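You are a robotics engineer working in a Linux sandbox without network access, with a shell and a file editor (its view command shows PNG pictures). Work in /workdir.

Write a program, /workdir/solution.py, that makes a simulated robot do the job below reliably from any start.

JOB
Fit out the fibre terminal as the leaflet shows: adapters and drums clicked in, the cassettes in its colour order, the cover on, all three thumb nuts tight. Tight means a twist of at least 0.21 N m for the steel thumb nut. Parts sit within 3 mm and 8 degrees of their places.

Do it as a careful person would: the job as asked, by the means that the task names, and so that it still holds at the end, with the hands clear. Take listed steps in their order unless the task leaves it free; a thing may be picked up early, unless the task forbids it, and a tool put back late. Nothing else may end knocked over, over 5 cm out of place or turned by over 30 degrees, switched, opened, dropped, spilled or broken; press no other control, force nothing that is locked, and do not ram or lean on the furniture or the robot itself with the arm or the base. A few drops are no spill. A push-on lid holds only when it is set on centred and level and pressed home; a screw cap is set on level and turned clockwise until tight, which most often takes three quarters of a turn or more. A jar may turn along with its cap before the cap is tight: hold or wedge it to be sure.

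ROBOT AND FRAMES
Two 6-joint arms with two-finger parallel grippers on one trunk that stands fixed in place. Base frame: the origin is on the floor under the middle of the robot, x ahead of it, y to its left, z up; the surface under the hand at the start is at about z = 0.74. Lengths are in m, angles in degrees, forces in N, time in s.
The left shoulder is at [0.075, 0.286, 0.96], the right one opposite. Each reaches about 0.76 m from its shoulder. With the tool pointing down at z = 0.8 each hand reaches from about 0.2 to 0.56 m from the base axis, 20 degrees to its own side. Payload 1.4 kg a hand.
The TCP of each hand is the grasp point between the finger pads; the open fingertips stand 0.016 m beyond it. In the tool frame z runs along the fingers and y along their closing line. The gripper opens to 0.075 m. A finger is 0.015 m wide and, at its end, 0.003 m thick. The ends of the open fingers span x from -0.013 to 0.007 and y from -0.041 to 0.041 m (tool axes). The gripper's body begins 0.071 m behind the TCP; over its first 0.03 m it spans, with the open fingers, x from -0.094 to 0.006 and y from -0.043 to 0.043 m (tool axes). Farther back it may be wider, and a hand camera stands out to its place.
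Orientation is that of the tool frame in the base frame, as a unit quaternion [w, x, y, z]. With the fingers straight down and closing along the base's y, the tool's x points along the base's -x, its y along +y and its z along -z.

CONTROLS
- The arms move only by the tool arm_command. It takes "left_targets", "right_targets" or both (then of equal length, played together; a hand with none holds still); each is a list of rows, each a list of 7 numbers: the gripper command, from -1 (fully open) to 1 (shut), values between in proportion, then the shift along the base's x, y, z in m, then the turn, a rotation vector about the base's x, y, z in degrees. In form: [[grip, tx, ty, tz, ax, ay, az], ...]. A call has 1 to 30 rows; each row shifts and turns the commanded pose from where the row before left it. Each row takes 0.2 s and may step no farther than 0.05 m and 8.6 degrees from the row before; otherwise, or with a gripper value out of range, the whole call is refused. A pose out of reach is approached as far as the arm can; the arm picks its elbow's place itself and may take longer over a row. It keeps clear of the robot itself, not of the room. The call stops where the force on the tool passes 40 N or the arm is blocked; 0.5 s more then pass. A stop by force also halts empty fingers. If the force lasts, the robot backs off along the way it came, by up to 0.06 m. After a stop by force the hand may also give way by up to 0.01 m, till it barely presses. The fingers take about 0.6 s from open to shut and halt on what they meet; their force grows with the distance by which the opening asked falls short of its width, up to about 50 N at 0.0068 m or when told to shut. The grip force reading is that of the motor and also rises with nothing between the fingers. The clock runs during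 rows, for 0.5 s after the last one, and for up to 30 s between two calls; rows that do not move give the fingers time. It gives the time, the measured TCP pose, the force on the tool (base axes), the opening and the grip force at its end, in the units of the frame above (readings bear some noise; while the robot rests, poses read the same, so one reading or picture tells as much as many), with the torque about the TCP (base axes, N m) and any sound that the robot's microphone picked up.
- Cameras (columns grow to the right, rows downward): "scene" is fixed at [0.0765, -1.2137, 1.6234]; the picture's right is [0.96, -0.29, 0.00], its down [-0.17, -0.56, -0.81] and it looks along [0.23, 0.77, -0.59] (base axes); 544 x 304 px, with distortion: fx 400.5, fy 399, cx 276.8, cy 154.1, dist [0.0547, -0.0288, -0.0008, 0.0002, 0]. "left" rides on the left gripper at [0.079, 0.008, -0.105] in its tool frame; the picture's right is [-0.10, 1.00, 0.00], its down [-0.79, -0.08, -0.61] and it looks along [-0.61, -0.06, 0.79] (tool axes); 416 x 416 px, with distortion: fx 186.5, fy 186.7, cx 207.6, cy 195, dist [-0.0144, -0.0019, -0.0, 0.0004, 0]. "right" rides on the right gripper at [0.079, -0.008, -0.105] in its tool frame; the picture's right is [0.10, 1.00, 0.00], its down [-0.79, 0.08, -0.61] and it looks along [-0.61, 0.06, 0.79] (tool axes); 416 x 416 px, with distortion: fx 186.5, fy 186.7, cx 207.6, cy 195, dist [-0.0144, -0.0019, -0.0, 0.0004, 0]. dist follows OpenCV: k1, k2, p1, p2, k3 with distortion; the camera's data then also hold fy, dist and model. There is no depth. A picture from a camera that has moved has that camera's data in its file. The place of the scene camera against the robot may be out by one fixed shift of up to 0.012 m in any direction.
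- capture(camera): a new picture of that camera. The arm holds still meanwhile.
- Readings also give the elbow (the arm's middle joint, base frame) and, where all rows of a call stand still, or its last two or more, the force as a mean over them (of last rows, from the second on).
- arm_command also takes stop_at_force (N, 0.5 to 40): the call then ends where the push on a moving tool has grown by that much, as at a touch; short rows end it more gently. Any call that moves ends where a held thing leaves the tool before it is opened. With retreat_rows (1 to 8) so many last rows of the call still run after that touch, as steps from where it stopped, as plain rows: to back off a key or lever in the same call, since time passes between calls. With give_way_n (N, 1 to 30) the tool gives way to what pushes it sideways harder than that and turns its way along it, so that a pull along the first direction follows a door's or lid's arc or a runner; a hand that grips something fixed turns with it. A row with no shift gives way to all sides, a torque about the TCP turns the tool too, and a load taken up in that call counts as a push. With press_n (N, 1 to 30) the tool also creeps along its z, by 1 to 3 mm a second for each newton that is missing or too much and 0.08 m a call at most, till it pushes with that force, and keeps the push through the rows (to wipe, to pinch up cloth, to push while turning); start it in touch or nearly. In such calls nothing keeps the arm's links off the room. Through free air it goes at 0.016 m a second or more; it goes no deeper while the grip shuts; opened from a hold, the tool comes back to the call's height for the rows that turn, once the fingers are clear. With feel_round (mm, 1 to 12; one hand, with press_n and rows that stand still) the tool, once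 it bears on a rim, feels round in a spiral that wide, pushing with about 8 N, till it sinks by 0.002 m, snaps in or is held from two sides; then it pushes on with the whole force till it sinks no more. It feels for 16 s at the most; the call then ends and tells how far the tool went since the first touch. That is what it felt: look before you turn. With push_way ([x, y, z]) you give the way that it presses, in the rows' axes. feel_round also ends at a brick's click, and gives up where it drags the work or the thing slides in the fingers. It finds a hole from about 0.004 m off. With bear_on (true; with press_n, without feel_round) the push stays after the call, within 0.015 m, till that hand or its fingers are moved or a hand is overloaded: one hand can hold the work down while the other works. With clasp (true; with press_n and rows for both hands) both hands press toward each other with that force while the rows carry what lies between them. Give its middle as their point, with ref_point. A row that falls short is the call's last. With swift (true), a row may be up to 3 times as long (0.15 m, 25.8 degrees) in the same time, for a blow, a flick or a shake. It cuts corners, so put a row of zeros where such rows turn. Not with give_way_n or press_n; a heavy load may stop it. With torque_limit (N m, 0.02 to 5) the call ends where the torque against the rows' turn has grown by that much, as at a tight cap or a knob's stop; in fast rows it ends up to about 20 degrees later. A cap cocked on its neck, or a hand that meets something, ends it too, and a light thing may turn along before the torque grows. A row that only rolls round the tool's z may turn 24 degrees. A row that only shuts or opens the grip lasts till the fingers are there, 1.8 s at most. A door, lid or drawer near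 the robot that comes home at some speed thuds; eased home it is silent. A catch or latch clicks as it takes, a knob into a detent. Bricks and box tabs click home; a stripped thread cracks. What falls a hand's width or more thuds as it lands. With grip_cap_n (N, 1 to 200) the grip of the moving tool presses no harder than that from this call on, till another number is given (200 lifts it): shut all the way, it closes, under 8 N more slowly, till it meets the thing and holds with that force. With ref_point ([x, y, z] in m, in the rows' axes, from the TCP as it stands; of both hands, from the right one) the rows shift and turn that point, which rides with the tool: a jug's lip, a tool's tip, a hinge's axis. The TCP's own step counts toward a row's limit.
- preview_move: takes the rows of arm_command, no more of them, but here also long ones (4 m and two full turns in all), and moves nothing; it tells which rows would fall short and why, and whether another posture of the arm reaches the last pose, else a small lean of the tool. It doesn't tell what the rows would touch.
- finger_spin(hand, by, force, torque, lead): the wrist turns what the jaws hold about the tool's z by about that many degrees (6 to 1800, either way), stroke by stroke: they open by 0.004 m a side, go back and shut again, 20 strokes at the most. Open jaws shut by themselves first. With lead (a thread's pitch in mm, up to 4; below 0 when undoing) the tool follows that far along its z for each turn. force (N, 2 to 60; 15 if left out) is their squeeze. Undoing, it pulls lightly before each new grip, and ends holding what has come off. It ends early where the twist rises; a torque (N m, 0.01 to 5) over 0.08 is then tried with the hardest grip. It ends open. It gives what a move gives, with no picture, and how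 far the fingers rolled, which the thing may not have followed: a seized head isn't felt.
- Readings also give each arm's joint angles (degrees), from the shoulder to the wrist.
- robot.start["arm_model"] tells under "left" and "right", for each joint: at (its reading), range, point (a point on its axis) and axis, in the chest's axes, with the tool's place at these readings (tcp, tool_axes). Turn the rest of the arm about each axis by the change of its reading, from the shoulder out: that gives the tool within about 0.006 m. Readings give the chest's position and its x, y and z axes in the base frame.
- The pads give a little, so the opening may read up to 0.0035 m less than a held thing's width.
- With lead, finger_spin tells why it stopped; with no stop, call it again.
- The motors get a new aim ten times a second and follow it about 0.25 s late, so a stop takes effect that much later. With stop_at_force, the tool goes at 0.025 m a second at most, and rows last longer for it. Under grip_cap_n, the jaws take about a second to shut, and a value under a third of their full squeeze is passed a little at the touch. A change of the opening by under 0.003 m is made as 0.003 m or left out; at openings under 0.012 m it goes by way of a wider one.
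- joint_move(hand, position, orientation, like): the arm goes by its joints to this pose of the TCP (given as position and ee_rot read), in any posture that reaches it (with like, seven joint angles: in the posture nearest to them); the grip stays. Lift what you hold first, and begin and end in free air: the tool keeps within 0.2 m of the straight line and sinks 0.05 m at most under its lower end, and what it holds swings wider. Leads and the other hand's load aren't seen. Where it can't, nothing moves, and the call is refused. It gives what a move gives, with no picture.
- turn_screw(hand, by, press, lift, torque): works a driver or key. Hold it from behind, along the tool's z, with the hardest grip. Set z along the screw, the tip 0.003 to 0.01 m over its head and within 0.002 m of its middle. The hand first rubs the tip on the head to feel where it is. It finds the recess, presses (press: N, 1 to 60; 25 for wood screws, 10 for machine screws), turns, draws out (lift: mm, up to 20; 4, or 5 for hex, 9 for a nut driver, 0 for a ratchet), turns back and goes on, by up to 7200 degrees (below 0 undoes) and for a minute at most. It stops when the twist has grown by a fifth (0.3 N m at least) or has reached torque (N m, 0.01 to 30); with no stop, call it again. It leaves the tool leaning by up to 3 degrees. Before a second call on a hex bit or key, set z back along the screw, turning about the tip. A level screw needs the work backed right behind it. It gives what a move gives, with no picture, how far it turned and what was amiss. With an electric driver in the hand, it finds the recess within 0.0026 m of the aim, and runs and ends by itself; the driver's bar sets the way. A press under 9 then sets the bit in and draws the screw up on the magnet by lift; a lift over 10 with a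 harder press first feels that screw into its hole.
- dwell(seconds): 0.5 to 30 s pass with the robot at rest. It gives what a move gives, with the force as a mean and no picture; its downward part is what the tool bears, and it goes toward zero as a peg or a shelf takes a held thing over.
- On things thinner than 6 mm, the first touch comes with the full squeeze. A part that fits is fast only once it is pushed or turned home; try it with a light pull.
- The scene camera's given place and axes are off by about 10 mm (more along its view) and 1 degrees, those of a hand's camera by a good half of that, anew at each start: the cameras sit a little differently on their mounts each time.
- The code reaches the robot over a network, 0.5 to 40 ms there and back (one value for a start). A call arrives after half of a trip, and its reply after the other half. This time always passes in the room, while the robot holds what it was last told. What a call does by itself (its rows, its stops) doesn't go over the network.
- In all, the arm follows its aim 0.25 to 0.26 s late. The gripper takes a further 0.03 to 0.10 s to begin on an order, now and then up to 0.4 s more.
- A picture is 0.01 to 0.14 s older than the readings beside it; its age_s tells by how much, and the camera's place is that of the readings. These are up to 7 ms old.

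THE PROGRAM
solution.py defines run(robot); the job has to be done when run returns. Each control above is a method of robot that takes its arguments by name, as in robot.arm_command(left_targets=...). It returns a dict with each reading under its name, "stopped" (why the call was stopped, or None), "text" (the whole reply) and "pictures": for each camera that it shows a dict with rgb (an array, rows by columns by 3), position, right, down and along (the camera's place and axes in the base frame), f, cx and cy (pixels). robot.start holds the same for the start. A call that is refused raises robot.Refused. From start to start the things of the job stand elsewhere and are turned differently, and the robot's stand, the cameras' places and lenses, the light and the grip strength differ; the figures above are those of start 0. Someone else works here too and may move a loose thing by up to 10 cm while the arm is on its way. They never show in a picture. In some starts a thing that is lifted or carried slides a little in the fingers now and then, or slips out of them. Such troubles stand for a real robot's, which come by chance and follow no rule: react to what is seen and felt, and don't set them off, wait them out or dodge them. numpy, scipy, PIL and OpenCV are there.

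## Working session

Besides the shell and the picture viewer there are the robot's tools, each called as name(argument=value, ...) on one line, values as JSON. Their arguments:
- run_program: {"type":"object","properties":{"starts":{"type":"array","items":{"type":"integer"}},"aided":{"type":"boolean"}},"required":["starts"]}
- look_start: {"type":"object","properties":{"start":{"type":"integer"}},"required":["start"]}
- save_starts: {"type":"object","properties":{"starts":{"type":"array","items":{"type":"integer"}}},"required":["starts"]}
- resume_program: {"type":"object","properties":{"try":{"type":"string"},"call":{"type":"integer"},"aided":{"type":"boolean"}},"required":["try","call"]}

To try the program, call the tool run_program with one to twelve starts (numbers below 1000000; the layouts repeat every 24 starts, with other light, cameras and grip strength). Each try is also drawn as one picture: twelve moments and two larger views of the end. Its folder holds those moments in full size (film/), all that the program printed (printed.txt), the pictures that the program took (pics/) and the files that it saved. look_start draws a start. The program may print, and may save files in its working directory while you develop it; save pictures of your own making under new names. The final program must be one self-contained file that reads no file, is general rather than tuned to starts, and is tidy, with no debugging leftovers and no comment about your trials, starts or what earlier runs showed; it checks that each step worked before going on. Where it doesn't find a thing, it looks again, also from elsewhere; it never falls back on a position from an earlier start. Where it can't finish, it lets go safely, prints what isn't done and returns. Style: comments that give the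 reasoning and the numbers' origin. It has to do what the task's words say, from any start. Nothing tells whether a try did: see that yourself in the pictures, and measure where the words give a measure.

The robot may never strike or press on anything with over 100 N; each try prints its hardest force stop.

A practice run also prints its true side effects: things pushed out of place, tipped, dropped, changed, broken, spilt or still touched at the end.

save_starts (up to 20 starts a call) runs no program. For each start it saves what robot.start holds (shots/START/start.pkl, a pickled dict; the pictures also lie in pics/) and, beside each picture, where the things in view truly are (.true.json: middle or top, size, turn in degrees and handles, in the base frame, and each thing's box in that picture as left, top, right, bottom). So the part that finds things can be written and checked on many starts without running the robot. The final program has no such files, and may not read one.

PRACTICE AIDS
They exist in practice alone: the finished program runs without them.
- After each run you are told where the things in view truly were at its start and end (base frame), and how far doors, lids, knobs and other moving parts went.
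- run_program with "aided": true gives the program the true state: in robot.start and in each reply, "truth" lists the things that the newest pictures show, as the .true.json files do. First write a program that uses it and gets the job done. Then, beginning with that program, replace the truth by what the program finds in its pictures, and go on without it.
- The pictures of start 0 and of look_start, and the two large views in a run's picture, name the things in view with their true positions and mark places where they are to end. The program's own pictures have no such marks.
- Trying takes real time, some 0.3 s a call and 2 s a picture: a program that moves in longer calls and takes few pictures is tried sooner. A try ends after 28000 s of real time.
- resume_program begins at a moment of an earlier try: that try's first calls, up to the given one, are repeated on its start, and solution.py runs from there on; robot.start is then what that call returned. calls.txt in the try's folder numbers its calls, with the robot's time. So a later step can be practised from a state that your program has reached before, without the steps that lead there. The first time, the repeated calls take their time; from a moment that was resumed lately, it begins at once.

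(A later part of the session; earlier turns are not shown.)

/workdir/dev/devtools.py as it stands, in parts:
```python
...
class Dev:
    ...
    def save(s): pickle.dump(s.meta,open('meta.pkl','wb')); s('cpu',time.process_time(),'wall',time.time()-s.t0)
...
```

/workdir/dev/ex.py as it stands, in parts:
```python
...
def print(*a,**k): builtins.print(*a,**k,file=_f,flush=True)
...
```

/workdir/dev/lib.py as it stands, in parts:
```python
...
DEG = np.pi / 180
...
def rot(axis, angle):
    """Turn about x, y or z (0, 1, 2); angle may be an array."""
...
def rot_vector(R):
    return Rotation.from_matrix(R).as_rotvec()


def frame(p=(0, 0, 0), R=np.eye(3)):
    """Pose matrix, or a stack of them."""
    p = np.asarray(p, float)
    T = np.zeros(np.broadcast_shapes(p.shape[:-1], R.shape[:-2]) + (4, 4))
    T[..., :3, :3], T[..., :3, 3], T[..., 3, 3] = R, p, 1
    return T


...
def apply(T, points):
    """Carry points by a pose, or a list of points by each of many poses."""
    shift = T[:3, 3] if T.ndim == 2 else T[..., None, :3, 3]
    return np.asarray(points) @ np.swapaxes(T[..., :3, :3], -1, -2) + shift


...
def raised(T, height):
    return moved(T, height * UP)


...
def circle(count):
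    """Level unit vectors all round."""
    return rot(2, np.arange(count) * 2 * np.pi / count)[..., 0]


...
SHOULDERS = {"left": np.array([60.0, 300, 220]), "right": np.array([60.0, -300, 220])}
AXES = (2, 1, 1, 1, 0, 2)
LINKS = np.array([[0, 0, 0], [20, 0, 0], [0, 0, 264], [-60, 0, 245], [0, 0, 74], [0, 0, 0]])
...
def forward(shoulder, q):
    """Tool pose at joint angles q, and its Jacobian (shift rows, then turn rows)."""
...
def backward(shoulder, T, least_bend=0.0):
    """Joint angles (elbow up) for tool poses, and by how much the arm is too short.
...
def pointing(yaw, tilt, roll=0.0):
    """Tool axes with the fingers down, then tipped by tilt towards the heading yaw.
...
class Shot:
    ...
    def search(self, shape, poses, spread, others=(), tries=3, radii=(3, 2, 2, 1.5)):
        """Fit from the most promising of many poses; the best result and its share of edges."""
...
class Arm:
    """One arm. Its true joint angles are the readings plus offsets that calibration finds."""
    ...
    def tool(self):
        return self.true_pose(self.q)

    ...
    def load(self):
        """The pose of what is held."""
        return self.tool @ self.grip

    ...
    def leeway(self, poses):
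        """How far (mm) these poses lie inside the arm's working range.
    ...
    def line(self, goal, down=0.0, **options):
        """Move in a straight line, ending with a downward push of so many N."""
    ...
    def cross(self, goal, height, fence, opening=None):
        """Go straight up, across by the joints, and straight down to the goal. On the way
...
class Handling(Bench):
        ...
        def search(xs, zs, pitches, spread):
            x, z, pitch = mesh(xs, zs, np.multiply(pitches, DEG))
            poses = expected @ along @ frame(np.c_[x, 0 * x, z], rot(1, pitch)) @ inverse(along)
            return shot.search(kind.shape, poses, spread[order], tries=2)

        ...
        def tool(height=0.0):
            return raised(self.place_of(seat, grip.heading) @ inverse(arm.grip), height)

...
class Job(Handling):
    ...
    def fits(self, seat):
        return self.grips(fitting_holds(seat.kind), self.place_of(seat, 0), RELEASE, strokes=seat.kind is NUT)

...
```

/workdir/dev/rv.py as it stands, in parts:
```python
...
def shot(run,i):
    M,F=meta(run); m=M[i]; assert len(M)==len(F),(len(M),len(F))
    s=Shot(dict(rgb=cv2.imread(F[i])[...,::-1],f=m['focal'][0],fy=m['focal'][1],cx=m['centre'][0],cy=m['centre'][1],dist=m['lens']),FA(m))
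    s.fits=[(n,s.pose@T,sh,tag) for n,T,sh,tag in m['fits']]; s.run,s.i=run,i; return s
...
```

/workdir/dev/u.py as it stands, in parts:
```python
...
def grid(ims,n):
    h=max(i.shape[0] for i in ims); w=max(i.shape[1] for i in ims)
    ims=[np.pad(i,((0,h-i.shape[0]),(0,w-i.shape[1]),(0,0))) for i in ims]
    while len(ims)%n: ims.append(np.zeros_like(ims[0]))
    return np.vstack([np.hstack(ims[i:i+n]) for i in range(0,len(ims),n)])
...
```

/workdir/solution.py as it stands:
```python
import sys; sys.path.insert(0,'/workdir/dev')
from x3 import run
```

```bash
cd /workdir/runs; for s in 124 130 126 131 138 135 137 125 139 128; do echo == $s; grep  "PLAN\|TROUBLE\|slid \|Error\|stopped" 013_start$s/log.txt | grep -v "spin at" | cut -c1-150 | sed 's/  */ /g' | uniq -f 2 | head -28; done
```

```text
== 124
[96s p27] PLAN place [524 -7 -90 0 0] -> [492 -7 -90 0 0] 46.5 all 7000
[96s p27] PLAN slide right 16 3 3
[134s p29] slid [524 -7 -90 0 0] [492 -7 -90 0 0] [489 -6 -90 0 0] 3.3 [ -8.5 -4.3 -2.1 1122.3 -1335.4 -290.6]
[137s p30] PLAN fit cover right 16 5.65 2.5
[150s p32] TROUBLE the cover cannot be taken as planned
[150s p32] PLAN rake cover right [ 582 -362 85 0 0] [-44.7 5.3 0. ] 170 -1.13
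[168s p34] PLAN fit cover right 16 3.86 2.5
[204s p41] PLAN fit right cover nut right 0 1.38 5.15
[446s p53] TROUBLE the housing is not where it was
== 130
[90s p27] PLAN place [557 12 -84 0 0] -> [493 -68 -74 0 0] 668.47 all 7000
[90s p27] PLAN stage green adapter right 8 [390 63 -92 6 28] -> [ 520 -275 0 0 0] 1.43
[143s p32] PLAN stage capsule right 8 [363 5 0 0 0] -> [ 345 -250 0 0 0] 0.64
[164s p37] PLAN stage thumb nut right 8 [375 -98 0 0 0] -> [ 345 -400 0 0 0] 0.78
[183s p42] PLAN slide right 16 7 7
[196s p44] slid [557 12 -84 0 0] [493 -68 -74 0 0] [479 -70 -71 0 0] 3.2 [ -2.1 0.3 -3.1 302. 180.7 49.7]
[199s p45] PLAN slide right 16 2 2
[208s p47] slid [481 -69 -72 0 0] [493 -68 -74 0 0] [499 -70 -75 0 0] 3.2 [ 5.6 2.3 -1.4 -528.2 595.4 52.8]
[210s p48] PLAN place [496 -70 -75 0 0] -> [528 -10 -85 0 0] 104.87 1394
[210s p48] PLAN slide right 16 4 4
[221s p50] slid [496 -70 -75 0 0] [528 -10 -85 0 0] [518 1 -82 0 0] 3.2 [ 12.3 6.7 -2.5 -821. 2867.3 344.7]
[224s p51] PLAN slide left 16 2 2
[240s p53] slid [517 -2 -82 0 0] [528 -10 -85 0 0] [529 -18 -86 0 0] 3.2 [ -0.5 1.7 -0.4 -923.7 -818.3 -56. ]
[243s p54] PLAN place [528 -18 -86 0 0] -> [480 -78 -76 0 0] 220.82 all 7000
[243s p54] PLAN stage grommet right 8 [ 375 -169 57 0 0] -> [ 345 -175 112 0 0] 0.8
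[271s p59] PLAN slide right 16 5 5
[282s p61] slid [528 -18 -86 0 0] [480 -78 -76 0 0] [468 -81 -75 0 0] 3.2 [ -1.3 -0. -2.8 234.6 417.7 249.7]
[285s p62] PLAN slide right 16 2 2
[298s p64] slid [472 -82 -75 0 0] [480 -78 -76 0 0] [487 -79 -77 0 0] 3.2 [ 9.1 4.2 -1.6 -640.3 1544.7 -153.6]
[301s p65] PLAN place [483 -82 -77 0 0] -> [531 -22 -87 0 0] 107.43 1402
[301s p65] PLAN slide right 0 5 5
[316s p67] slid [483 -82 -77 0 0] [531 -22 -87 0 0] [521 -11 -84 0 0] 3.2 [ 10.7 7.4 -2.2 -992.5 2372.9 -420.8]
[319s p68] PLAN slide left 0 2 2
[333s p70] slid [522 -15 -84 0 0] [531 -22 -87 0 0] [531 -31 -89 0 0] 3.2 [ -1.2 1.3 -0.4 -811.3 -926.6 -117.3]
[336s p71] PLAN slide right 16 2 2
[351s p73] slid [526 -30 -90 0 0] [531 -22 -87 0 0] [523 -17 -85 0 0] 3.2 [ 13.9 5.9 -2.5 -878. 3014.6 127.2]
[354s p74] PLAN slide left 16 2 2
[368s p76] slid [523 -19 -85 0 0] [531 -22 -87 0 0] [534 -27 -88 0 0] 3.2 [ 8.4 -4.5 -0.2 900.3 1406.9 -266.7]
== 126
[94s p27] PLAN place [583 -13 -94 0 0] -> [583 7 6 0 0] 518.98 all 7000
[94s p27] PLAN slide left 28 9 12
[130s p29] slid [583 -13 -94 0 0] [615 -13 -14 0 0] [610 -1 -11 0 0] 3.2 [ 24.1 -25.5 -1.1 5724.4 5572.7 1438.2]
[133s p30] PLAN slide left 16 4 4
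[146s p32] slid [611 -2 -11 0 0] [583 7 6 0 0] [577 9 6 0 0] 3.2 [ -7.3 2.5 -2.7 -809.7 -1113.6 -82.6]
[149s p33] PLAN fit blue cassette left 16 1.34 1.08
[182s p40] PLAN fit orange cassette left 35 4.34 5.7
[190s p42] TROUBLE the orange cassette is not where it was
[193s p43] PLAN fit orange cassette left 28 2.78 3.91
[208s p47] TROUBLE the housing is not where it was
[222s p50] PLAN fit orange cassette left 16 1.12 2.71
[257s p58] PLAN rake green cassette left [753 362 -85 0 0] [-63.5 -63.8 0. ] 130 0.68
[264s p59] TROUBLE the green cassette is not where it was
[274s p61] PLAN rake green cassette left [788 355 -80 0 0] [-109.6 78.8 0. ] 122 1.67
[296s p63] PLAN rake green cassette left [705 436 -75 0 0] [-79.4 42.4 0. ] 146 -0.38
[302s p64] TROUBLE the green cassette is not where it was
[313s p66] PLAN rake green cassette left [704 434 -75 0 0] [-79.3 42.6 0. ] 146 -0.38
[333s p68] PLAN rake green cassette left [643 474 -74 0 0] [-41.3 17.8 0. ] 146 0.92
[347s p70] PLAN rake green cassette left [612 491 -76 0 0] [-135. 2.1 0. ] 162 -2.95
[352s p71] TROUBLE the green cassette is not where it was
[360s p72] PLAN rake green cassette left [613 492 -76 0 0] [-135. 2.1 0. ] 162 -3.0
[365s p73] TROUBLE the green cassette is not where it was
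[371s p74] TROUBLE the green cassette is out of reach
== 131
[90s p27] PLAN place [585 -60 -81 0 0] -> [553 -20 -1 0 0] 293.26 all 7000
[90s p27] PLAN slide right 28 9 9
[131s p29] slid [585 -60 -81 0 0] [553 -20 -1 0 0] [542 -11 1 0 0] 3.2 [ 5.4 2.6 -0.8 -486.8 1515. 911.6]
[134s p30] PLAN slide left 16 2 2
[147s p32] slid [542 -12 1 0 0] [553 -20 -1 0 0] [554 -26 -2 0 0] 3.2 [ 7.8 -4. -0.8 536.8 1231.3 58.6]
[150s p33] PLAN fit blue cassette left 16 1.47 1.04
[186s p41] PLAN rake orange cassette left [763 248 -1 0 0] [-134.6 10. 0. ] 138 -2.6
[207s p43] PLAN fit orange cassette left 28 2.02 3.88
[238s p50] PLAN fit green cassette left 16 1.44 2.68
[276s p58] PLAN rake brown cassette left [745 369 74 0 0] [-134.3 -13.5 0. ] 138 -2.6
[296s p60] PLAN stage brown cassette left 35 [621 363 74 0 0] -> [542 375 0 0 0] 13.77
[322s p64] TROUBLE the left arm stopped in row 1 (left hand): the force on the tool passed its limit at 40 N (the readings are from after the stop); t
[322s p64] PLAN fit brown cassette left 8 0.07 2.77
[340s p66] TROUBLE the jaws did not shut properly on the brown cassette
[340s p66] PLAN fit brown cassette left 8 0.09 2.77
[355s p68] TROUBLE the jaws did not shut properly on the brown cassette
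[355s p68] PLAN fit brown cassette left 8 0.38 2.77
[371s p70] TROUBLE the jaws did not shut properly on the brown cassette
[371s p70] PLAN fit brown cassette left 8 0.4 2.77
[388s p72] TROUBLE the jaws did not shut properly on the brown cassette
[388s p72] PLAN fit brown cassette left 8 0.32 2.77
[405s p74] TROUBLE the jaws did not shut properly on the brown cassette
[405s p74] PLAN fit brown cassette left 8 0.27 2.77
[421s p76] TROUBLE the jaws did not shut properly on the brown cassette
[421s p76] PLAN fit brown cassette left 8 0.38 2.77
[438s p78] TROUBLE the jaws did not shut properly on the brown cassette
[438s p78] PLAN fit brown cassette left 8 0.34 2.77
[453s p80] TROUBLE the jaws did not shut properly on the brown cassette
== 138
[133s p39] PLAN fit blue cassette left 28 2.24 3.38
[145s p41] TROUBLE the blue cassette is not where it was
[155s p44] PLAN fit blue cassette left 28 2.29 3.38
[190s p51] PLAN fit orange cassette left 28 2.57 5.09
[221s p58] PLAN fit green cassette left 28 2.39 5.2
[231s p60] TROUBLE the green cassette is not where it was
[242s p63] PLAN fit green cassette left 28 2.39 5.2
[251s p65] TROUBLE the green cassette is not where it was
[262s p68] PLAN fit green cassette left 28 2.39 5.2
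[271s p70] TROUBLE the green cassette is not where it was
[282s p73] PLAN fit green cassette left 28 2.39 5.2
[295s p75] TROUBLE the left arm stopped in row 1 (left hand): the force on the tool passed its limit at 40 N (the readings are from after the stop); t
[295s p75] PLAN fit green cassette left 28 2.4 5.2
[326s p82] PLAN rake brown cassette left [650 365 -72 0 0] [-131.2 32. 0. ] 162 -3.35
[358s p86] PLAN fit brown cassette left 28 2.75 5.07
[386s p93] PLAN fit stack nut right 16 1.63 3.24
[395s p94] TROUBLE the thumb nut is not where it was
[406s p97] PLAN stage thumb nut left 8 [372 488 0 0 0] -> [ 268 -150 30 0 0] 5.12
[413s p98] TROUBLE the thumb nut is not where it was
[422s p101] TROUBLE the thumb nut is not to be seen
[452s p113] PLAN fit stack nut right 8 0.05 3.49
[459s p114] TROUBLE the thumb nut is not where it was
[472s p117] PLAN fit stack nut right 16 0.81 3.24
[482s p118] TROUBLE the thumb nut is not where it was
[495s p121] TROUBLE the thumb nut is not to be seen
[524s p133] PLAN fit stack nut right 16 0.84 3.24
[530s p134] TROUBLE the thumb nut is not where it was
== 135
[87s p27] PLAN place [543 -73 -99 0 0] -> [511 -73 -89 0 0] 48.53 all 7000
[87s p27] PLAN slide right 0 3 3
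[123s p29] slid [543 -73 -99 0 0] [511 -73 -89 0 0] [506 -70 -87 0 0] 3.2 [ -2.3 -2.1 -1.3 523.8 -457.4 503.9]
[125s p30] PLAN slide right 16 2 2
[134s p32] slid [506 -69 -86 0 0] [511 -73 -89 0 0] [506 -81 -91 0 0] 3.2 [ 4.7 1.8 -1.4 -764.3 717.1 -102.8]
[136s p33] PLAN fit cover right 8 2.97 1.38
[176s p40] PLAN fit right cover nut right 8 0.0 2.41
[285s p50] PLAN stage thumb nut right 8 [ 334 -321 0 0 0] -> [ 288 -150 0 0 0] 5.72
[305s p55] PLAN fit left cover nut left 16 0.83 4.44
[404s p69] TROUBLE the left cover nut does not enter its guides
[411s p71] PLAN fit left cover nut left 16 0.82 4.06
[428s p73] TROUBLE the jaws did not shut properly on the thumb nut
[428s p73] PLAN fit left cover nut left 16 0.83 4.06
[442s p75] TROUBLE the jaws did not shut properly on the thumb nut
[442s p75] PLAN fit left cover nut left 16 0.83 4.06
[456s p77] TROUBLE the jaws did not shut properly on the thumb nut
[456s p77] PLAN fit left cover nut left 16 0.83 4.06
[470s p79] TROUBLE the jaws did not shut properly on the thumb nut
[470s p79] PLAN fit left cover nut left 16 0.83 4.06
[485s p81] TROUBLE the jaws did not shut properly on the thumb nut
[485s p81] PLAN fit left cover nut left 16 0.83 4.06
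[500s p83] TROUBLE the jaws did not shut properly on the thumb nut
[500s p83] PLAN fit left cover nut left 16 0.83 4.06
[514s p85] TROUBLE the jaws did not shut properly on the thumb nut
[514s p85] PLAN fit left cover nut left 16 0.83 4.06
[528s p87] TROUBLE the jaws did not shut properly on the thumb nut
== 137
[100s p28] PLAN place [ 573 -132 -6 0 0] -> [ 541 -152 -76 0 0] 293.21 all 7000
[100s p28] PLAN slide right 0 9 9
[138s p30] slid [ 573 -132 -6 0 0] [ 541 -152 -76 0 0] [ 532 -152 -77 0 0] 3.4 [ -3.1 -0.2 -2.7 65.4 -74.3 -30.3]
[140s p31] PLAN rake cover right [ 576 -459 82 0 0] [-33. -30.6 0. ] 170 -0.17
[161s p33] PLAN fit cover right 0 5.57 1.54
[180s p36] TROUBLE the right arm stopped in row 6 (right hand): the held thing left the tool; the commanded pose is now the measured one
[180s p36] TROUBLE the cover has left the fingers
[183s p37] PLAN fit cover right 0 5.48 1.54
[218s p44] PLAN fit right cover nut right 16 0.83 3.64
[267s p52] PLAN fit left cover nut right 16 0.8 4.71
[274s p54] TROUBLE the thumb nut is not where it was
[277s p55] PLAN stage thumb nut right 22 [ 389 -140 0 0 0] -> [ 420 -325 0 0 0] 9.96
[299s p60] PLAN fit left cover nut right 16 0.95 4.71
== 125
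[92s p27] PLAN place [518 -73 -93 0 0] -> [ 470 -133 -103 0 0] 118.13 all 7000
[92s p27] PLAN slide right 16 4 4
[125s p29] slid [518 -73 -93 0 0] [ 470 -133 -103 0 0] [ 467 -139 -103 0 0] 3.4 [ -8.1 -4.4 -2.3 420.6 -1687.6 179.9]
[128s p30] PLAN stage blue cassette left 8 [501 451 77 0 0] -> [494 50 0 0 0] 11.04
[154s p35] PLAN fit blue cassette right 22 3.36 1.84
[191s p42] PLAN rake orange cassette left [603 204 83 0 0] [-30.8 84.6 0. ] 170 -0.89
[215s p44] PLAN stage orange cassette left 8 [576 288 83 0 0] -> [519 50 0 0 0] 15.73
[238s p49] PLAN fit orange cassette right 28 3.33 4.08
[254s p51] TROUBLE the orange cassette is not where it was
[263s p52] PLAN fit orange cassette right 28 3.54 4.08
[306s p60] PLAN stage green cassette left 8 [522 163 -91 0 0] -> [494 75 45 0 0] 8.05
[338s p65] PLAN fit green cassette right 28 2.03 4.08
[352s p67] TROUBLE the green cassette is not where it was
[361s p68] PLAN fit green cassette right 28 2.03 4.08
[396s p75] PLAN rake brown cassette left [725 307 -60 0 0] [-135. -1.4 0. ] 146 -3.13
[422s p77] PLAN stage brown cassette left 22 [597 302 -58 0 0] -> [469 50 0 0 0] 11.4
[443s p82] PLAN fit brown cassette right 16 2.28 2.87
[467s p86] TROUBLE the brown cassette cannot be fitted as it is held
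[476s p88] PLAN fit brown cassette right 8 0.2 2.44
[507s p95] PLAN fit stack nut right 8 0.05 3.28
== 139
[92s p27] PLAN fit blue cassette left 22 1.84 3.9
[150s p35] PLAN rake orange cassette left [608 247 82 0 0] [-18.6 41. 0. ] 170 -0.18
[171s p37] PLAN stage green cassette left 8 [514 271 -87 0 0] -> [466 525 23 0 0] 1.32
[195s p42] PLAN rake orange cassette left [595 285 82 0 0] [-67.3 59.7 0. ] 170 -1.55
[214s p44] PLAN fit orange cassette left 22 2.12 5.11
[245s p51] PLAN fit green cassette left 22 1.45 5.13
[281s p58] PLAN stage brown cassette left 49 [757 437 13 0 0] -> [591 425 0 0 0] 19.0
[309s p63] PLAN fit brown cassette left 22 1.71 5.17
[329s p67] TROUBLE the brown cassette cannot be fitted as it is held
[339s p69] PLAN fit brown cassette left 22 1.42 5.05
[374s p77] PLAN place [506 44 -89 0 0] -> [506 44 -39 0 0] 534.5 all 7000
[374s p77] PLAN stage green adapter right 8 [335 78 -94 8 0] -> [ 341 -125 0 0 0] 0.76
[411s p82] PLAN slide left 16 6 6
[427s p84] slid [506 44 -89 0 0] [506 44 -39 0 0] [504 54 -36 0 0] 3.2 [ 4.7 -4.4 -0.7 1146.3 1380.8 178.9]
[430s p85] PLAN slide left 0 2 2
[440s p87] slid [505 55 -36 0 0] [506 44 -39 0 0] [502 40 -40 0 0] 3.2 [ 19.8 -7.4 -1.1 1210.8 4594.6 106.2]
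[443s p88] PLAN fit stack nut left 0 0.83 4.29
== 128
[90s p27] PLAN fit cover right 28 4.4 3.43
[162s p40] PLAN fit right cover nut right 8 0.01 3.17
[255s p54] TROUBLE the right cover nut does not enter its guides
[262s p56] PLAN fit right cover nut right 8 0.02 2.43
[349s p69] PLAN stage thumb nut right 8 [ 515 -156 0 0 0] -> [ 288 -150 0 0 0] 3.7
[373s p74] PLAN fit left cover nut left 8 0.82 2.44
```

```bash
cd /workdir/runs; f(){ echo == $1; awk -v a=$2 -v b=$3 '{t=substr($1,2)+0} t>=a&&t<=b' 013_start$1/log.txt | cut -c1-170 | sed 's/  */ /g'; }; f 131 296 356; f 135 404 428; f 138 225 296; f 126 345 380; f 137 161 183
```

```text
== 131
[296s p60] stock brown cassette 0.74 0.78 [621 363 74 0 0]
[296s p60] PLAN stage brown cassette left 35 [621 363 74 0 0] -> [542 375 0 0 0] 13.77
[302s p61] refind brown cassette [-6.8 -2.3 0. 0. 0. -0.4] 0.75
[307s p62] refind brown cassette [-1.2 -0.3 0. 0. 0. 0.2] 0.8
[313s p62] took brown cassette error -0.29 55.2 [ 1.6 0. 1.7 0. -0.7 0. ]
[314s p63] grip 55.2 [-2.8 -0.1 0.1 0. -0.8 0.1] 0.55 free [ 1.3 0. 7.1 0. 8.6 -0.1] 0.72
[318s p64] grip 55.2 [-3.3 -0. 0.2 -0.1 0. 0. ] 0.56 free [ 13.8 -0.2 -10.4 0.2 -9.2 -0.6] 0.63
[322s p64] TROUBLE the left arm stopped in row 1 (left hand): the force on the tool passed its limit at 40 N (the readings are from after the stop); the commanded pose is
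[322s p64] PLAN fit brown cassette left 8 0.07 2.77
[327s p65] refind brown cassette [-2.1 1.1 0.1 -0.4 2.6 -2.7] 0.54
[331s p66] refind brown cassette [-2.2 0.2 0. 0. 0. 0.8] 0.5
[340s p66] TROUBLE the jaws did not shut properly on the brown cassette
[340s p66] PLAN fit brown cassette left 8 0.09 2.77
[342s p67] refind brown cassette [ 4.4 0.1 0. 0. 0. -1.2] 0.62
[346s p68] refind brown cassette [-1.4 -0.1 0. 0. 0. 0.9] 0.54
[355s p68] TROUBLE the jaws did not shut properly on the brown cassette
[355s p68] PLAN fit brown cassette left 8 0.38 2.77
== 135
[404s p69] TROUBLE the left cover nut does not enter its guides
[407s p70] grip 25.8 [-0.2 -0. -0. 0. 0.2 0. ] 0.88 free [ 1.8 -0. -1.1 0. -0.5 0. ] 0.88
[411s p71] refind thumb nut [ 2.5 -0.3 0. 0. 0. 0. ] 0.81
[411s p71] PLAN fit left cover nut left 16 0.82 4.06
[415s p72] refind thumb nut [-0.5 -1.5 0. 0. 0. 0. ] 0.82
[418s p73] refind thumb nut [-0.4 -1.1 0. 0. 0. 0. ] 0.83
[428s p73] TROUBLE the jaws did not shut properly on the thumb nut
[428s p73] PLAN fit left cover nut left 16 0.83 4.06
== 138
[227s p59] refind green cassette [-1.5 -0.4 0. 0. 0. 0. ] 0.65
[231s p60] refind green cassette [-1.3 -0.5 0. 0. 0. -0.3] 0.4
[231s p60] TROUBLE the green cassette is not where it was
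[235s p61] stock green cassette 0.89 0.83 [321 295 42 0 0]
[238s p62] stock thumb nut 0.51 0.24 [264 487 0 0 0]
[238s p62] stock thumb nut 0.25 0.34 [372 488 0 0 0]
[242s p63] PLAN fit green cassette left 28 2.39 5.2
[247s p64] refind green cassette [-1. -0.2 0. 0. 0. 0. ] 0.65
[251s p65] refind green cassette [-2.4 -1. 0. 0. 0. -0.3] 0.4
[251s p65] TROUBLE the green cassette is not where it was
[255s p66] stock green cassette 0.9 0.83 [321 295 42 0 0]
[258s p67] stock thumb nut 0.42 0.26 [263 487 0 0 0]
[262s p68] PLAN fit green cassette left 28 2.39 5.2
[267s p69] refind green cassette [-1.1 -0.4 0. 0. 0. -0.3] 0.65
[271s p70] refind green cassette [-2.1 -0.8 0. 0. 0. -0.3] 0.4
[271s p70] TROUBLE the green cassette is not where it was
[276s p71] stock green cassette 0.79 0.83 [320 295 42 0 0]
[282s p73] PLAN fit green cassette left 28 2.39 5.2
[287s p74] refind green cassette [-0.9 -0.7 0. 0. 0. -0.1] 0.73
[292s p75] refind green cassette [-2. -0.7 0. 0. 0. -0.3] 0.48
[295s p75] TROUBLE the left arm stopped in row 1 (left hand): the force on the tool passed its limit at 40 N (the readings are from after the stop); the commanded pose is
[295s p75] PLAN fit green cassette left 28 2.4 5.2
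== 126
[345s p69] raked green cassette [-41.3 17.8 0. ] [-5.8 -0.2 3.3 -0.3 -0.7 0.1]
[347s p70] stock green cassette 0.69 0.73 [612 491 -76 0 0]
[347s p70] PLAN rake green cassette left [612 491 -76 0 0] [-135. 2.1 0. ] 162 -2.95
[352s p71] refind green cassette [-2. 17.1 0. 0. 0. 0.1] 0.12
[352s p71] TROUBLE the green cassette is not where it was
[360s p72] stock green cassette 0.29 0.65 [613 492 -76 0 0]
[360s p72] PLAN rake green cassette left [613 492 -76 0 0] [-135. 2.1 0. ] 162 -3.0
[365s p73] refind green cassette [-3.7 20.3 0. 0. 0. 1.5] 0.07
[365s p73] TROUBLE the green cassette is not where it was
[371s p74] stock green cassette 0.31 0.36 [608 511 -77 0 0]
[371s p74] TROUBLE the green cassette is out of reach
[371s p74] TROUBLE the green cassette is out of reach
[371s p74] TROUBLE the green cassette is out of reach
[371s p74] TROUBLE the green cassette is out of reach
[371s p74] TROUBLE the green cassette is out of reach
[371s p74] TROUBLE the green cassette is out of reach
[371s p74] TROUBLE the green cassette is out of reach
[371s p74] TROUBLE the green cassette is out of reach
[371s p74] TROUBLE the green cassette is out of reach
[371s p74] TROUBLE the green cassette is out of reach
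[371s p74] TROUBLE the green cassette is out of reach
[371s p74] TROUBLE the green cassette is out of reach
[371s p74] TROUBLE the green cassette is out of reach
[371s p74] TROUBLE the green cassette is out of reach
[371s p74] TROUBLE the green cassette is out of reach
[371s p74] TROUBLE the green cassette is out of reach
[371s p74] TROUBLE the green cassette is out of reach
[371s p74] TROUBLE the green cassette is out of reach
[379s p74] cpu 92.88 wall 753.26
== 137
[161s p33] stock cover 0.87 1.03 [ 553 -491 85 0 0]
[161s p33] PLAN fit cover right 0 5.57 1.54
[164s p34] refind cover [-0.8 -3.3 0. 0. 0. -0. ] 0.96
[169s p35] refind cover [-0.5 -0.4 0. 0. 0. 0.1] 0.98
[177s p35] took cover error 4.12 13.9 [-0.3 0. -0.6 0. 0.4 0. ]
[178s p36] grip 13.9 [-3.4 -0.1 -0.1 -0.1 0.4 0.2] 0.4 free [-1.3 0.1 -4. 0.3 0.6 -0.2] 0.7
[180s p36] TROUBLE the right arm stopped in row 6 (right hand): the held thing left the tool; the commanded pose is now the measured one
[180s p36] TROUBLE the cover has left the fingers
[183s p37] stock cover 0.88 0.89 [ 555 -483 86 0 0]
[183s p37] PLAN fit cover right 0 5.48 1.54
```

```bash
cd /workdir/dev; export OMP_NUM_THREADS=1 OPENBLAS_NUM_THREADS=1; python rv.py 013_start138 41 60 94 013_start126 59 71 013_start125 51 013_start131 66 013_start135 73  k=3 crop=460 n=4
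```

```text
(no output)
```

View /workdir/v/a.png

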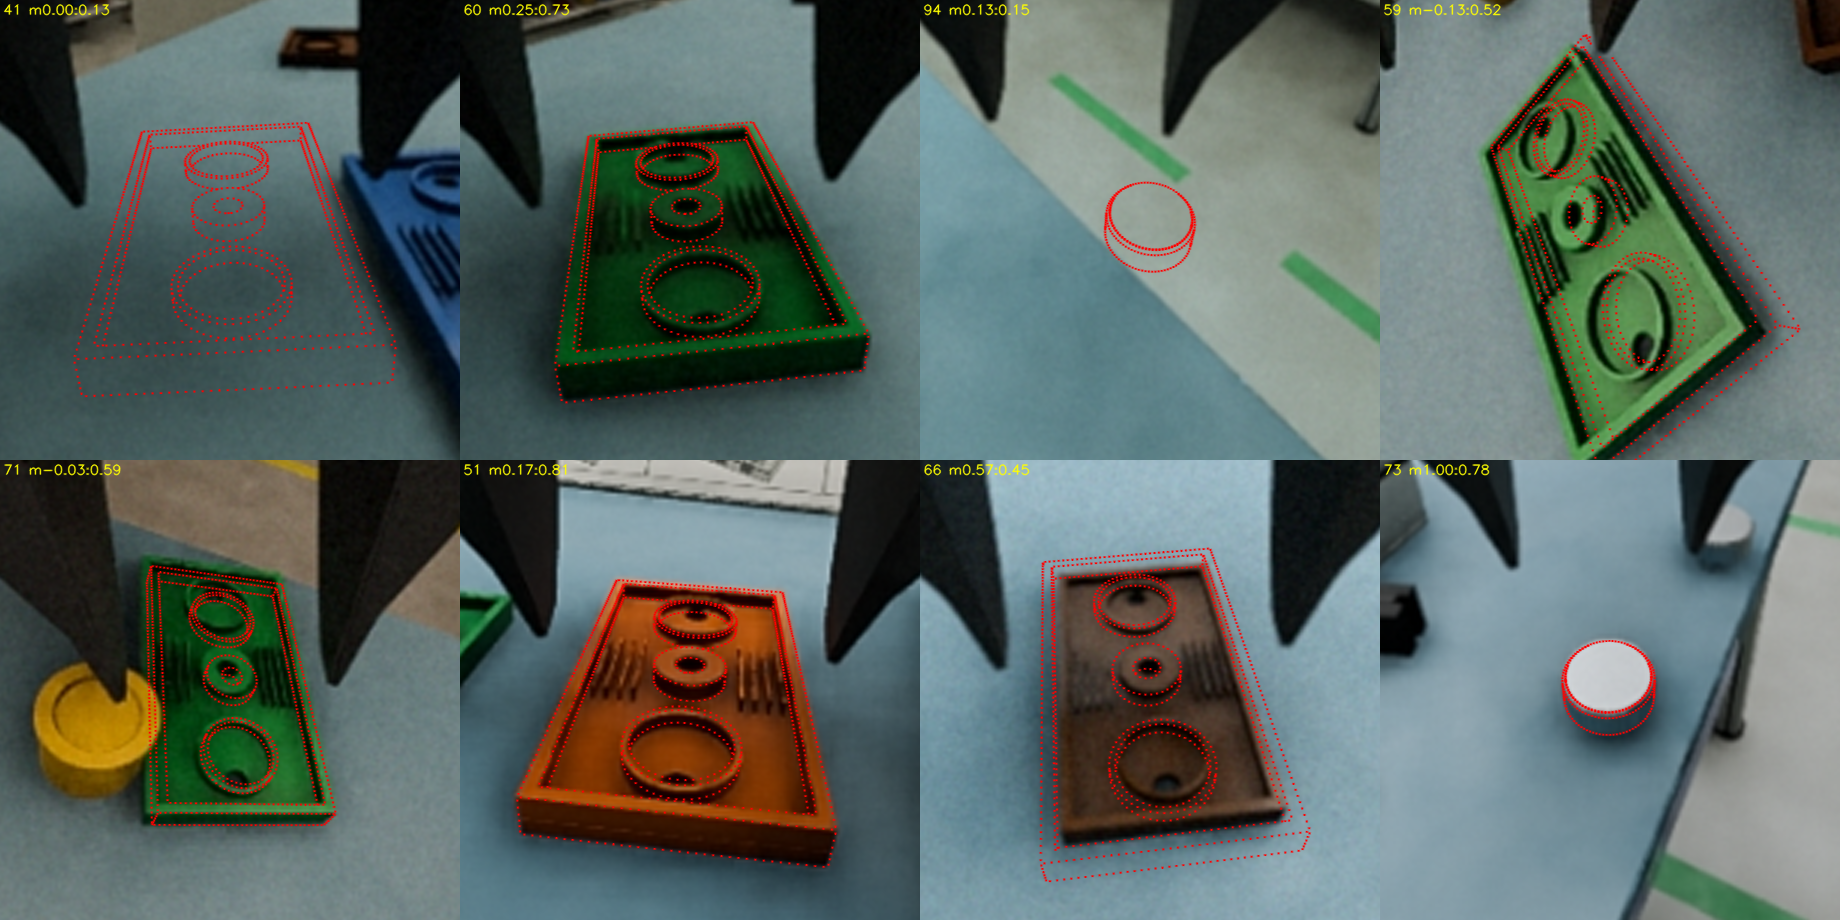

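```bash
cd /workdir/runs; head -5 013_start131/calls.txt | cut -c1-300; awk '{print}' 013_start131/calls.txt | grep -n "" | awk -F'[ :]' '1' | sed -n '1,2000p' | grep -E " (31[4-9]|32[0-9]|33[0-9]|340)\.[0-9]" | cut -c1-220; cd ../dev; python - <<'E'
from rv import *
for run,I in (('013_start131',(61,62,63,64,65,66,67,68)),('013_start135',(70,71,72,73,74,75))):
  for i in I:
    s=shot(run,i); print(run,i,s.arm.name,s.tool[:3,3],s.q/DEG,'off',s.arm.offsets/DEG,[ (f[0],f[1][:3,3]) for f in s.fits[:1]])
E
```

```text
1 3.0 s arm_command
2 6.7 s arm_command
3 6.7 s capture
4 11.8 s arm_command
5 11.8 s capture
203:203 318.4 s arm_command
204:204 318.4 s capture
205:205 319.5 s arm_command
206:206 321.2 s arm_command
207:207 322.0 s arm_command
208:208 323.6 s arm_command
209:209 324.3 s joint_move
210:210 327.2 s arm_command
211:211 327.2 s capture
212:212 331.3 s arm_command
213:213 331.3 s capture
214:214 332.4 s arm_command
215:215 333.1 s arm_command
216:216 335.4 s arm_command
217:217 336.2 s arm_command
218:218 336.9 s arm_command
219:219 338.2 s arm_command
220:220 339.4 s arm_command
221:221 340.3 s arm_command
013_start131 61 left [608.5 325.   72.9] [ -2.7  71.2  31.4  67.7 -32.2 -74.3] off [-0.7 -0.1  0.6  0.5 -1.5 -0.5] [('brown cassette', array([622.1, 359.2,  -2. ]))]
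013_start131 62 left [614.1 316.5  38.2] [ -3.5  74.6  32.5  63.  -32.3 -75.2] off [-0.7 -0.1  0.6  0.5 -1.5 -0.5] [('brown cassette', array([622.3, 359.5,  -2. ]))]
013_start131 63 left [607.3 314.4  47.3] [ -3.8  74.2  31.1  66.5 -32.3 -75.5] off [-0.7 -0.1  0.6  0.5 -1.5 -0.5] [('brown cassette', array([619.4, 356.7,  38.9]))]
013_start131 64 left [497.6 374.7  47.1] [ 12.4  30.5 122.9 -16.5   9.3   8.9] off [-0.7 -0.1  0.6  0.5 -1.5 -0.5] [('brown cassette', array([539.1, 375. ,  45.3]))]
013_start131 65 left [550.4 376.6  88.3] [ 9.2 57.8 51.9 58.4  2.8  8.8] off [-0.7 -0.1  0.6  0.5 -1.5 -0.5] [('brown cassette', array([551.9, 376.9,  12.2]))]
013_start131 66 left [549.7 377.5  46.5] [ 9.2 64.1 49.4 57.6  3.1 11.4] off [-0.7 -0.1  0.6  0.5 -1.5 -0.5] [('brown cassette', array([548.8, 377.3,  13.6]))]
013_start131 67 left [546.8 376.4  82.6] [ 9.2 61.8 45.5 64.1  3.  10.7] off [-0.7 -0.1  0.6  0.5 -1.5 -0.5] [('brown cassette', array([554.2, 377.1,  12. ]))]
013_start131 68 left [551.5 378.6  45. ] [ 9.2 64.6 48.8 57.5  3.  11.8] off [-0.7 -0.1  0.6  0.5 -1.5 -0.5] [('brown cassette', array([551.3, 377.3,  14.2]))]
013_start135 70 left [ 289.9 -152.3   64.4] [-65.3  55.6  61.6  51.3 -22.5 -65.1] off [-0.5  0.   0.7  0.5  1.   1.5] [('thumb nut', array([ 286.1, -152.1,   47. ]))]
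013_start135 71 left [ 292.4 -155.7   99.4] [-65.3  53.9  56.8  57.  -22.9 -65. ] off [-0.5  0.   0.7  0.5  1.   1.5] [('thumb nut', array([ 287.4, -152.6,    1.1]))]
013_start135 72 left [ 285.5 -158.4  129.9] [-63.   54.   49.5  59.1  -1.2  -5.2] off [-0.5  0.   0.7  0.5  1.   1.5] [('thumb nut', array([ 287.6, -153.9,    0.5]))]
013_start135 73 left [ 286.6 -153.6   81. ] [-62.7  54.4  60.1  48.1  -1.1  -4.8] off [-0.5  0.   0.7  0.5  1.   1.5] [('thumb nut', array([ 287. , -154.6,    1. ]))]
013_start135 74 left [ 284.5 -162.7  131.2] [-63.4  55.3  46.9  60.4  -1.2  -5.1] off [-0.5  0.   0.7  0.5  1.   1.5] [('thumb nut', array([ 286.4, -154.9,    0.5]))]
013_start135 75 left [ 285.1 -153.4   78.8] [-62.9  54.4  60.5  47.7  -1.2  -4.7] off [-0.5  0.   0.7  0.5  1.   1.5] [('thumb nut', array([ 287.2, -154.5,    0.9]))]
```

```bash
cd /workdir/dev; cat > x4.py <<'E'
from lib import *; import os,pickle,time
N=int(os.getcwd().split('start')[-1].split('/')[0])
def run(robot):
    arms=[Arm(robot,n) for n in SHOULDERS]; arm=arms[N%2]; other=arms[1-N%2]
    other.cross(frame([270,420*other.side,230],pointing(25*DEG*other.side,0)),112,np.inf)
    arm.cross(frame([380,100*arm.side,200],pointing(-30*DEG*arm.side,0)),112,np.inf)
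    rng=np.random.default_rng(N); out=[]; t=time.time(); A=forward(arm.shoulder,arm.aim)[0]
    while len(out)<700 and time.time()-t<330:
        x,y=rng.uniform(200,420),rng.uniform(-240,450)*arm.side
        T=frame([x,y,rng.choice([14,30,60])],pointing(rng.uniform(-np.pi,np.pi),rng.choice([0,8,16,28,35,49])*DEG))
        if arm.leeway(T)<0 or arm.leeway(raised(T,100))<0: continue
        qa,qb=arm.aim,backward(arm.shoulder,raised(T,100))[0]
        P=[forward(arm.shoulder,q)[0] for q in np.linspace(qa,qb,7)]+[raised(T,z) for z in (75,50,25,0)]
        rows=[[-1,*((b[:3,3]-a[:3,3])/1e3),*(rot_vector(b[:3,:3]@a[:3,:3].T)/DEG)] for a,b in zip(P,P[1:])]
        try: r=robot.preview_move(**{arm.name+'_targets':np.array(rows).tolist()}); out.append((arm.name,T,r['text']))
        except robot.Refused as e: out.append((arm.name,T,'refused '+str(e)))
    pickle.dump(out,open('pv.pkl','wb')); print(len(out),time.time()-t,list(r.keys()))
E
cd ..; echo "import sys; sys.path.insert(0,'/workdir/dev')
from x4 import run" > solution.py
```

```text
(no output)
```

run_program(starts=[0,1], aided=true)

```text
start 0: the program ran to its end; ended at 34 s after 702 calls; force stops 0; side effects: none; picture: runs/014_start0/film.png
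truly, at the start (base frame, m): terminal housing middle [0.488, -0.126, 0.777], turned -92.0 degrees; splitter cartridge middle [0.274, 0.298, 0.746], turned -131.0 degrees; blue splice cassette middle [0.378, 0.112, 0.744], turned -78.0 degrees; orange splice cassette middle [0.603, 0.083, 0.744], turned -146.0 degrees; green splice cassette middle [0.406, 0.239, 0.744], turned -73.0 degrees; brown splice cassette middle [0.537, 0.223, 0.744], turned -63.0 degrees; desiccant capsule middle [0.259, -0.522, 0.755], turned -138.0 degrees; cable grommet middle [0.296, -0.338, 0.751], turned 178.0 degrees; cable grommet middle [0.354, -0.348, 0.751], turned 82.0 degrees; cable grommet middle [0.271, -0.285, 0.751], turned -99.0 degrees; clear cover middle [0.511, -0.419, 0.768], turned -94.0 degrees; single adapter middle [0.295, 0.033, 0.753], turned -90.0 degrees; twin adapter middle [0.294, 0.134, 0.753], turned -102.0 degrees; twin adapter middle [0.295, 0.078, 0.753], turned -90.0 degrees; twin adapter middle [0.295, -0.008, 0.753], turned -90.0 degrees; twin adapter middle [0.327, -0.141, 0.745], turned -104.0 degrees
truly, at the end (base frame, m): terminal housing middle [0.488, -0.126, 0.777], turned -92.0 degrees; splitter cartridge middle [0.274, 0.298, 0.746], turned -131.0 degrees; blue splice cassette middle [0.378, 0.112, 0.744], turned -78.0 degrees; orange splice cassette middle [0.603, 0.083, 0.744], turned -146.0 degrees; green splice cassette middle [0.406, 0.239, 0.744], turned -73.0 degrees; brown splice cassette middle [0.537, 0.223, 0.744], turned -63.0 degrees; desiccant capsule middle [0.259, -0.522, 0.755], turned -138.0 degrees; cable grommet middle [0.296, -0.338, 0.751], turned 178.0 degrees; cable grommet middle [0.354, -0.348, 0.751],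 turned 82.0 degrees; cable grommet middle [0.271, -0.285, 0.751], turned -99.0 degrees; clear cover middle [0.511, -0.419, 0.768], turned -94.0 degrees; single adapter middle [0.295, 0.033, 0.753], turned -90.0 degrees; twin adapter middle [0.294, 0.134, 0.753], turned -102.0 degrees; twin adapter middle [0.295, 0.078, 0.753], turned -90.0 degrees; twin adapter middle [0.295, -0.008, 0.753], turned -90.0 degrees; twin adapter middle [0.327, -0.141, 0.745], turned -104.0 degrees
700 151.0653052330017 ['stopped', 'text', 'every row is in reach', 'truth', 'pictures']

start 1: the program ran to its end; ended at 19 s after 702 calls; force stops 0; side effects: none; picture: runs/014_start1/film.png
truly, at the start (base frame, m): terminal housing middle [0.555, -0.015, 0.777], turned -90.0 degrees; splitter cartridge middle [0.432, 0.301, 0.746], turned -176.0 degrees; blue splice cassette middle [0.55, 0.314, 0.744], turned -94.0 degrees; orange splice cassette middle [0.683, 0.215, 0.744], turned -87.0 degrees; green splice cassette middle [0.527, 0.19, 0.744], turned 90.0 degrees; brown splice cassette middle [0.662, 0.385, 0.744], turned -54.0 degrees; desiccant capsule middle [0.374, -0.285, 0.755], turned 34.0 degrees; cable grommet middle [0.447, -0.329, 0.751], turned 121.0 degrees; cable grommet middle [0.402, -0.4, 0.751], turned -132.0 degrees; cable grommet middle [0.425, -0.258, 0.751], turned -126.0 degrees; clear cover middle [0.598, -0.361, 0.768], turned -85.0 degrees; single adapter middle [0.451, 0.18, 0.745], turned -87.0 degrees; twin adapter middle [0.398, 0.237, 0.753], turned -93.0 degrees; twin adapter middle [0.395, 0.178, 0.753], turned -90.0 degrees; twin adapter middle [0.395, 0.092, 0.753], turned -90.0 degrees; twin adapter middle [0.395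, 0.041, 0.753], turned -90.0 degrees
truly, at the end (base frame, m): terminal housing middle [0.555, -0.015, 0.777], turned -90.0 degrees; splitter cartridge middle [0.432, 0.301, 0.746], turned -176.0 degrees; blue splice cassette middle [0.55, 0.314, 0.744], turned -94.0 degrees; orange splice cassette middle [0.683, 0.215, 0.744], turned -87.0 degrees; green splice cassette middle [0.527, 0.19, 0.744], turned 90.0 degrees; brown splice cassette middle [0.662, 0.385, 0.744], turned -54.0 degrees; desiccant capsule middle [0.374, -0.285, 0.755], turned 34.0 degrees; cable grommet middle [0.447, -0.329, 0.751], turned 121.0 degrees; cable grommet middle [0.402, -0.4, 0.751], turned -132.0 degrees; cable grommet middle [0.425, -0.258, 0.751], turned -126.0 degrees; clear cover middle [0.598, -0.361, 0.768], turned -85.0 degrees; single adapter middle [0.451, 0.18, 0.745], turned -87.0 degrees; twin adapter middle [0.398, 0.237, 0.753], turned -93.0 degrees; twin adapter middle [0.395, 0.178, 0.753], turned -90.0 degrees; twin adapter middle [0.395, 0.092, 0.753], turned -90.0 degrees; twin adapter middle [0.395, 0.041, 0.753], turned -90.0 degrees
700 138.88063621520996 ['stopped', 'text', 'every row is in reach', 'truth', 'pictures']
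```

```bash
cd /workdir/dev; python - <<'E'
import pickle,glob,re,collections
O=sum([pickle.load(open(f,'rb')) for f in glob.glob('/workdir/runs/014_*/pv.pkl')],[])
c=collections.Counter(re.sub(r'-?[\d.]+','#',t)[:420] for _,_,t in O)
for k,v in c.most_common(10): print(v,repr(k))
E
```

```text
1103 'every row is in reach'
44 "left hand would fall short: row #, #, # (row #: the arm would meet the robot's body; short by # m and # degrees; no clear posture reaches the last pose from here; it does with the tool turned by [#, #, #] degrees about the base axes)"
42 "left hand would fall short: row #, # (row #: the arm would meet the robot's body; short by # m and # degrees; no clear posture reaches the last pose from here; it does with the tool turned by [#, #, #] degrees about the base axes)"
38 "right hand would fall short: row #, # (row #: the arm would meet the robot's body; short by # m and # degrees; no clear posture reaches the last pose from here; it does with the tool turned by [#, #, #] degrees about the base axes)"
31 "right hand would fall short: row # (row #: the arm would meet the robot's body; short by # m and # degrees; no clear posture reaches the last pose from here; it does with the tool turned by [#, #, #] degrees about the base axes)"
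29 "right hand would fall short: row #, #, # (row #: the arm would meet the robot's body; short by # m and # degrees; no clear posture reaches the last pose from here; it does with the tool turned by [#, #, #] degrees about the base axes)"
25 "left hand would fall short: row # (row #: the arm would meet the robot's body; short by # m and # degrees; no clear posture reaches the last pose from here; it does with the tool turned by [#, #, #] degrees about the base axes)"
16 "right hand would fall short: row #, #, #, # (row #: the arm would meet the robot's body; short by # m and # degrees; no clear posture reaches the last pose from here; it does with the tool turned by [#, #, #] degrees about the base axes)"
15 "left hand would fall short: row #, #, # (row #: the arm would meet the robot's body; short by # m and # degrees; no clear posture reaches the last pose from here)"
11 "left hand would fall short: row #, #, #, # (row #: the arm would meet the robot's body; short by # m and # degrees; no clear posture reaches the last pose from here; it does with the tool turned by [#, #, #] degrees about the base axes)"
```

```bash
cd /workdir/dev; cat > t39.py <<'E'
from lib import *; from u import *
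import pickle,glob,re,collections
O=sum([pickle.load(open(f,'rb')) for f in glob.glob('/workdir/runs/014_*/pv.pkl')],[])
print(collections.Counter(re.search(r': (the [^;]*|[a-z ]*);',t.split('(')[1]).group(1) if '(' in t else t for _,_,t in O))
D=[]
for n,T,t in O:
    rows=[int(x) for x in re.findall(r'\d+',t.split('(')[0])]
    for r,z in zip(range(6,11),(100,75,50,25,0)):
        if rows and r>min(rows) and min(rows)<6: continue
        D.append((n,raised(T,z),r in rows))
def links(n,T):
    q=backward(SHOULDERS[n],T)[0]; R,p,piv=np.eye(3),SHOULDERS[n],[]
    for a,ax,l in zip(q,AXES,LINKS): p=p+R@l; piv.append(p); R=R@rot(ax,a)
    return q,np.array(piv)
ims=[]
bad=np.array([d[2] for d in D]); print(len(D),bad.sum())
F={}
for name,f in dict(j4=lambda n,T:links(n,T)[1][3],j5=lambda n,T:links(n,T)[1][4],cam=lambda n,T:apply(T,[79,0,-115]),body=lambda n,T:apply(T,[-70,0,-80]),tcp=lambda n,T:T[:3,3]).items():
    P=np.array([f(n,T) for n,T,b in D]); P[:,1]*=[np.sign(SHOULDERS[n][1]) for n,_,_ in D]; F[name]=P
    for a,b,o in ((0,2,0),(0,1,250)):
        im=np.full((520,360,3),255,'u1')
        for k in (0,1):
            for p in P[bad==k]: cv2.circle(im,(int(p[a]*.8),int(500-(p[b]+o)*(1.2 if b==2 else .65))),1,(255,0,0) if k else (0,0,255),-1)
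        for x in range(0,450,100): cv2.line(im,(int(x*.8),0),(int(x*.8),519),(150,150,150))
        for y in range(-200,600,100): v=int(500-(y+o)*(1.2 if b==2 else .65)); cv2.line(im,(0,v),(359,v),(150,150,150)); cv2.putText(im,str(y),(2,v),0,.4,(0,0,0))
        cv2.putText(im,f'{name} x-{"xyz"[b]}',(200,14),0,.5,(0,0,0)); ims.append(im)
save('a',grid(ims[::2]+ims[1::2],5)); pickle.dump((D,F,bad),open('body.pkl','wb'))
E
python t39.py
```

```text
Counter({'every row is in reach': 1103, "the arm would meet the robot's body": 297})
7000 777
```

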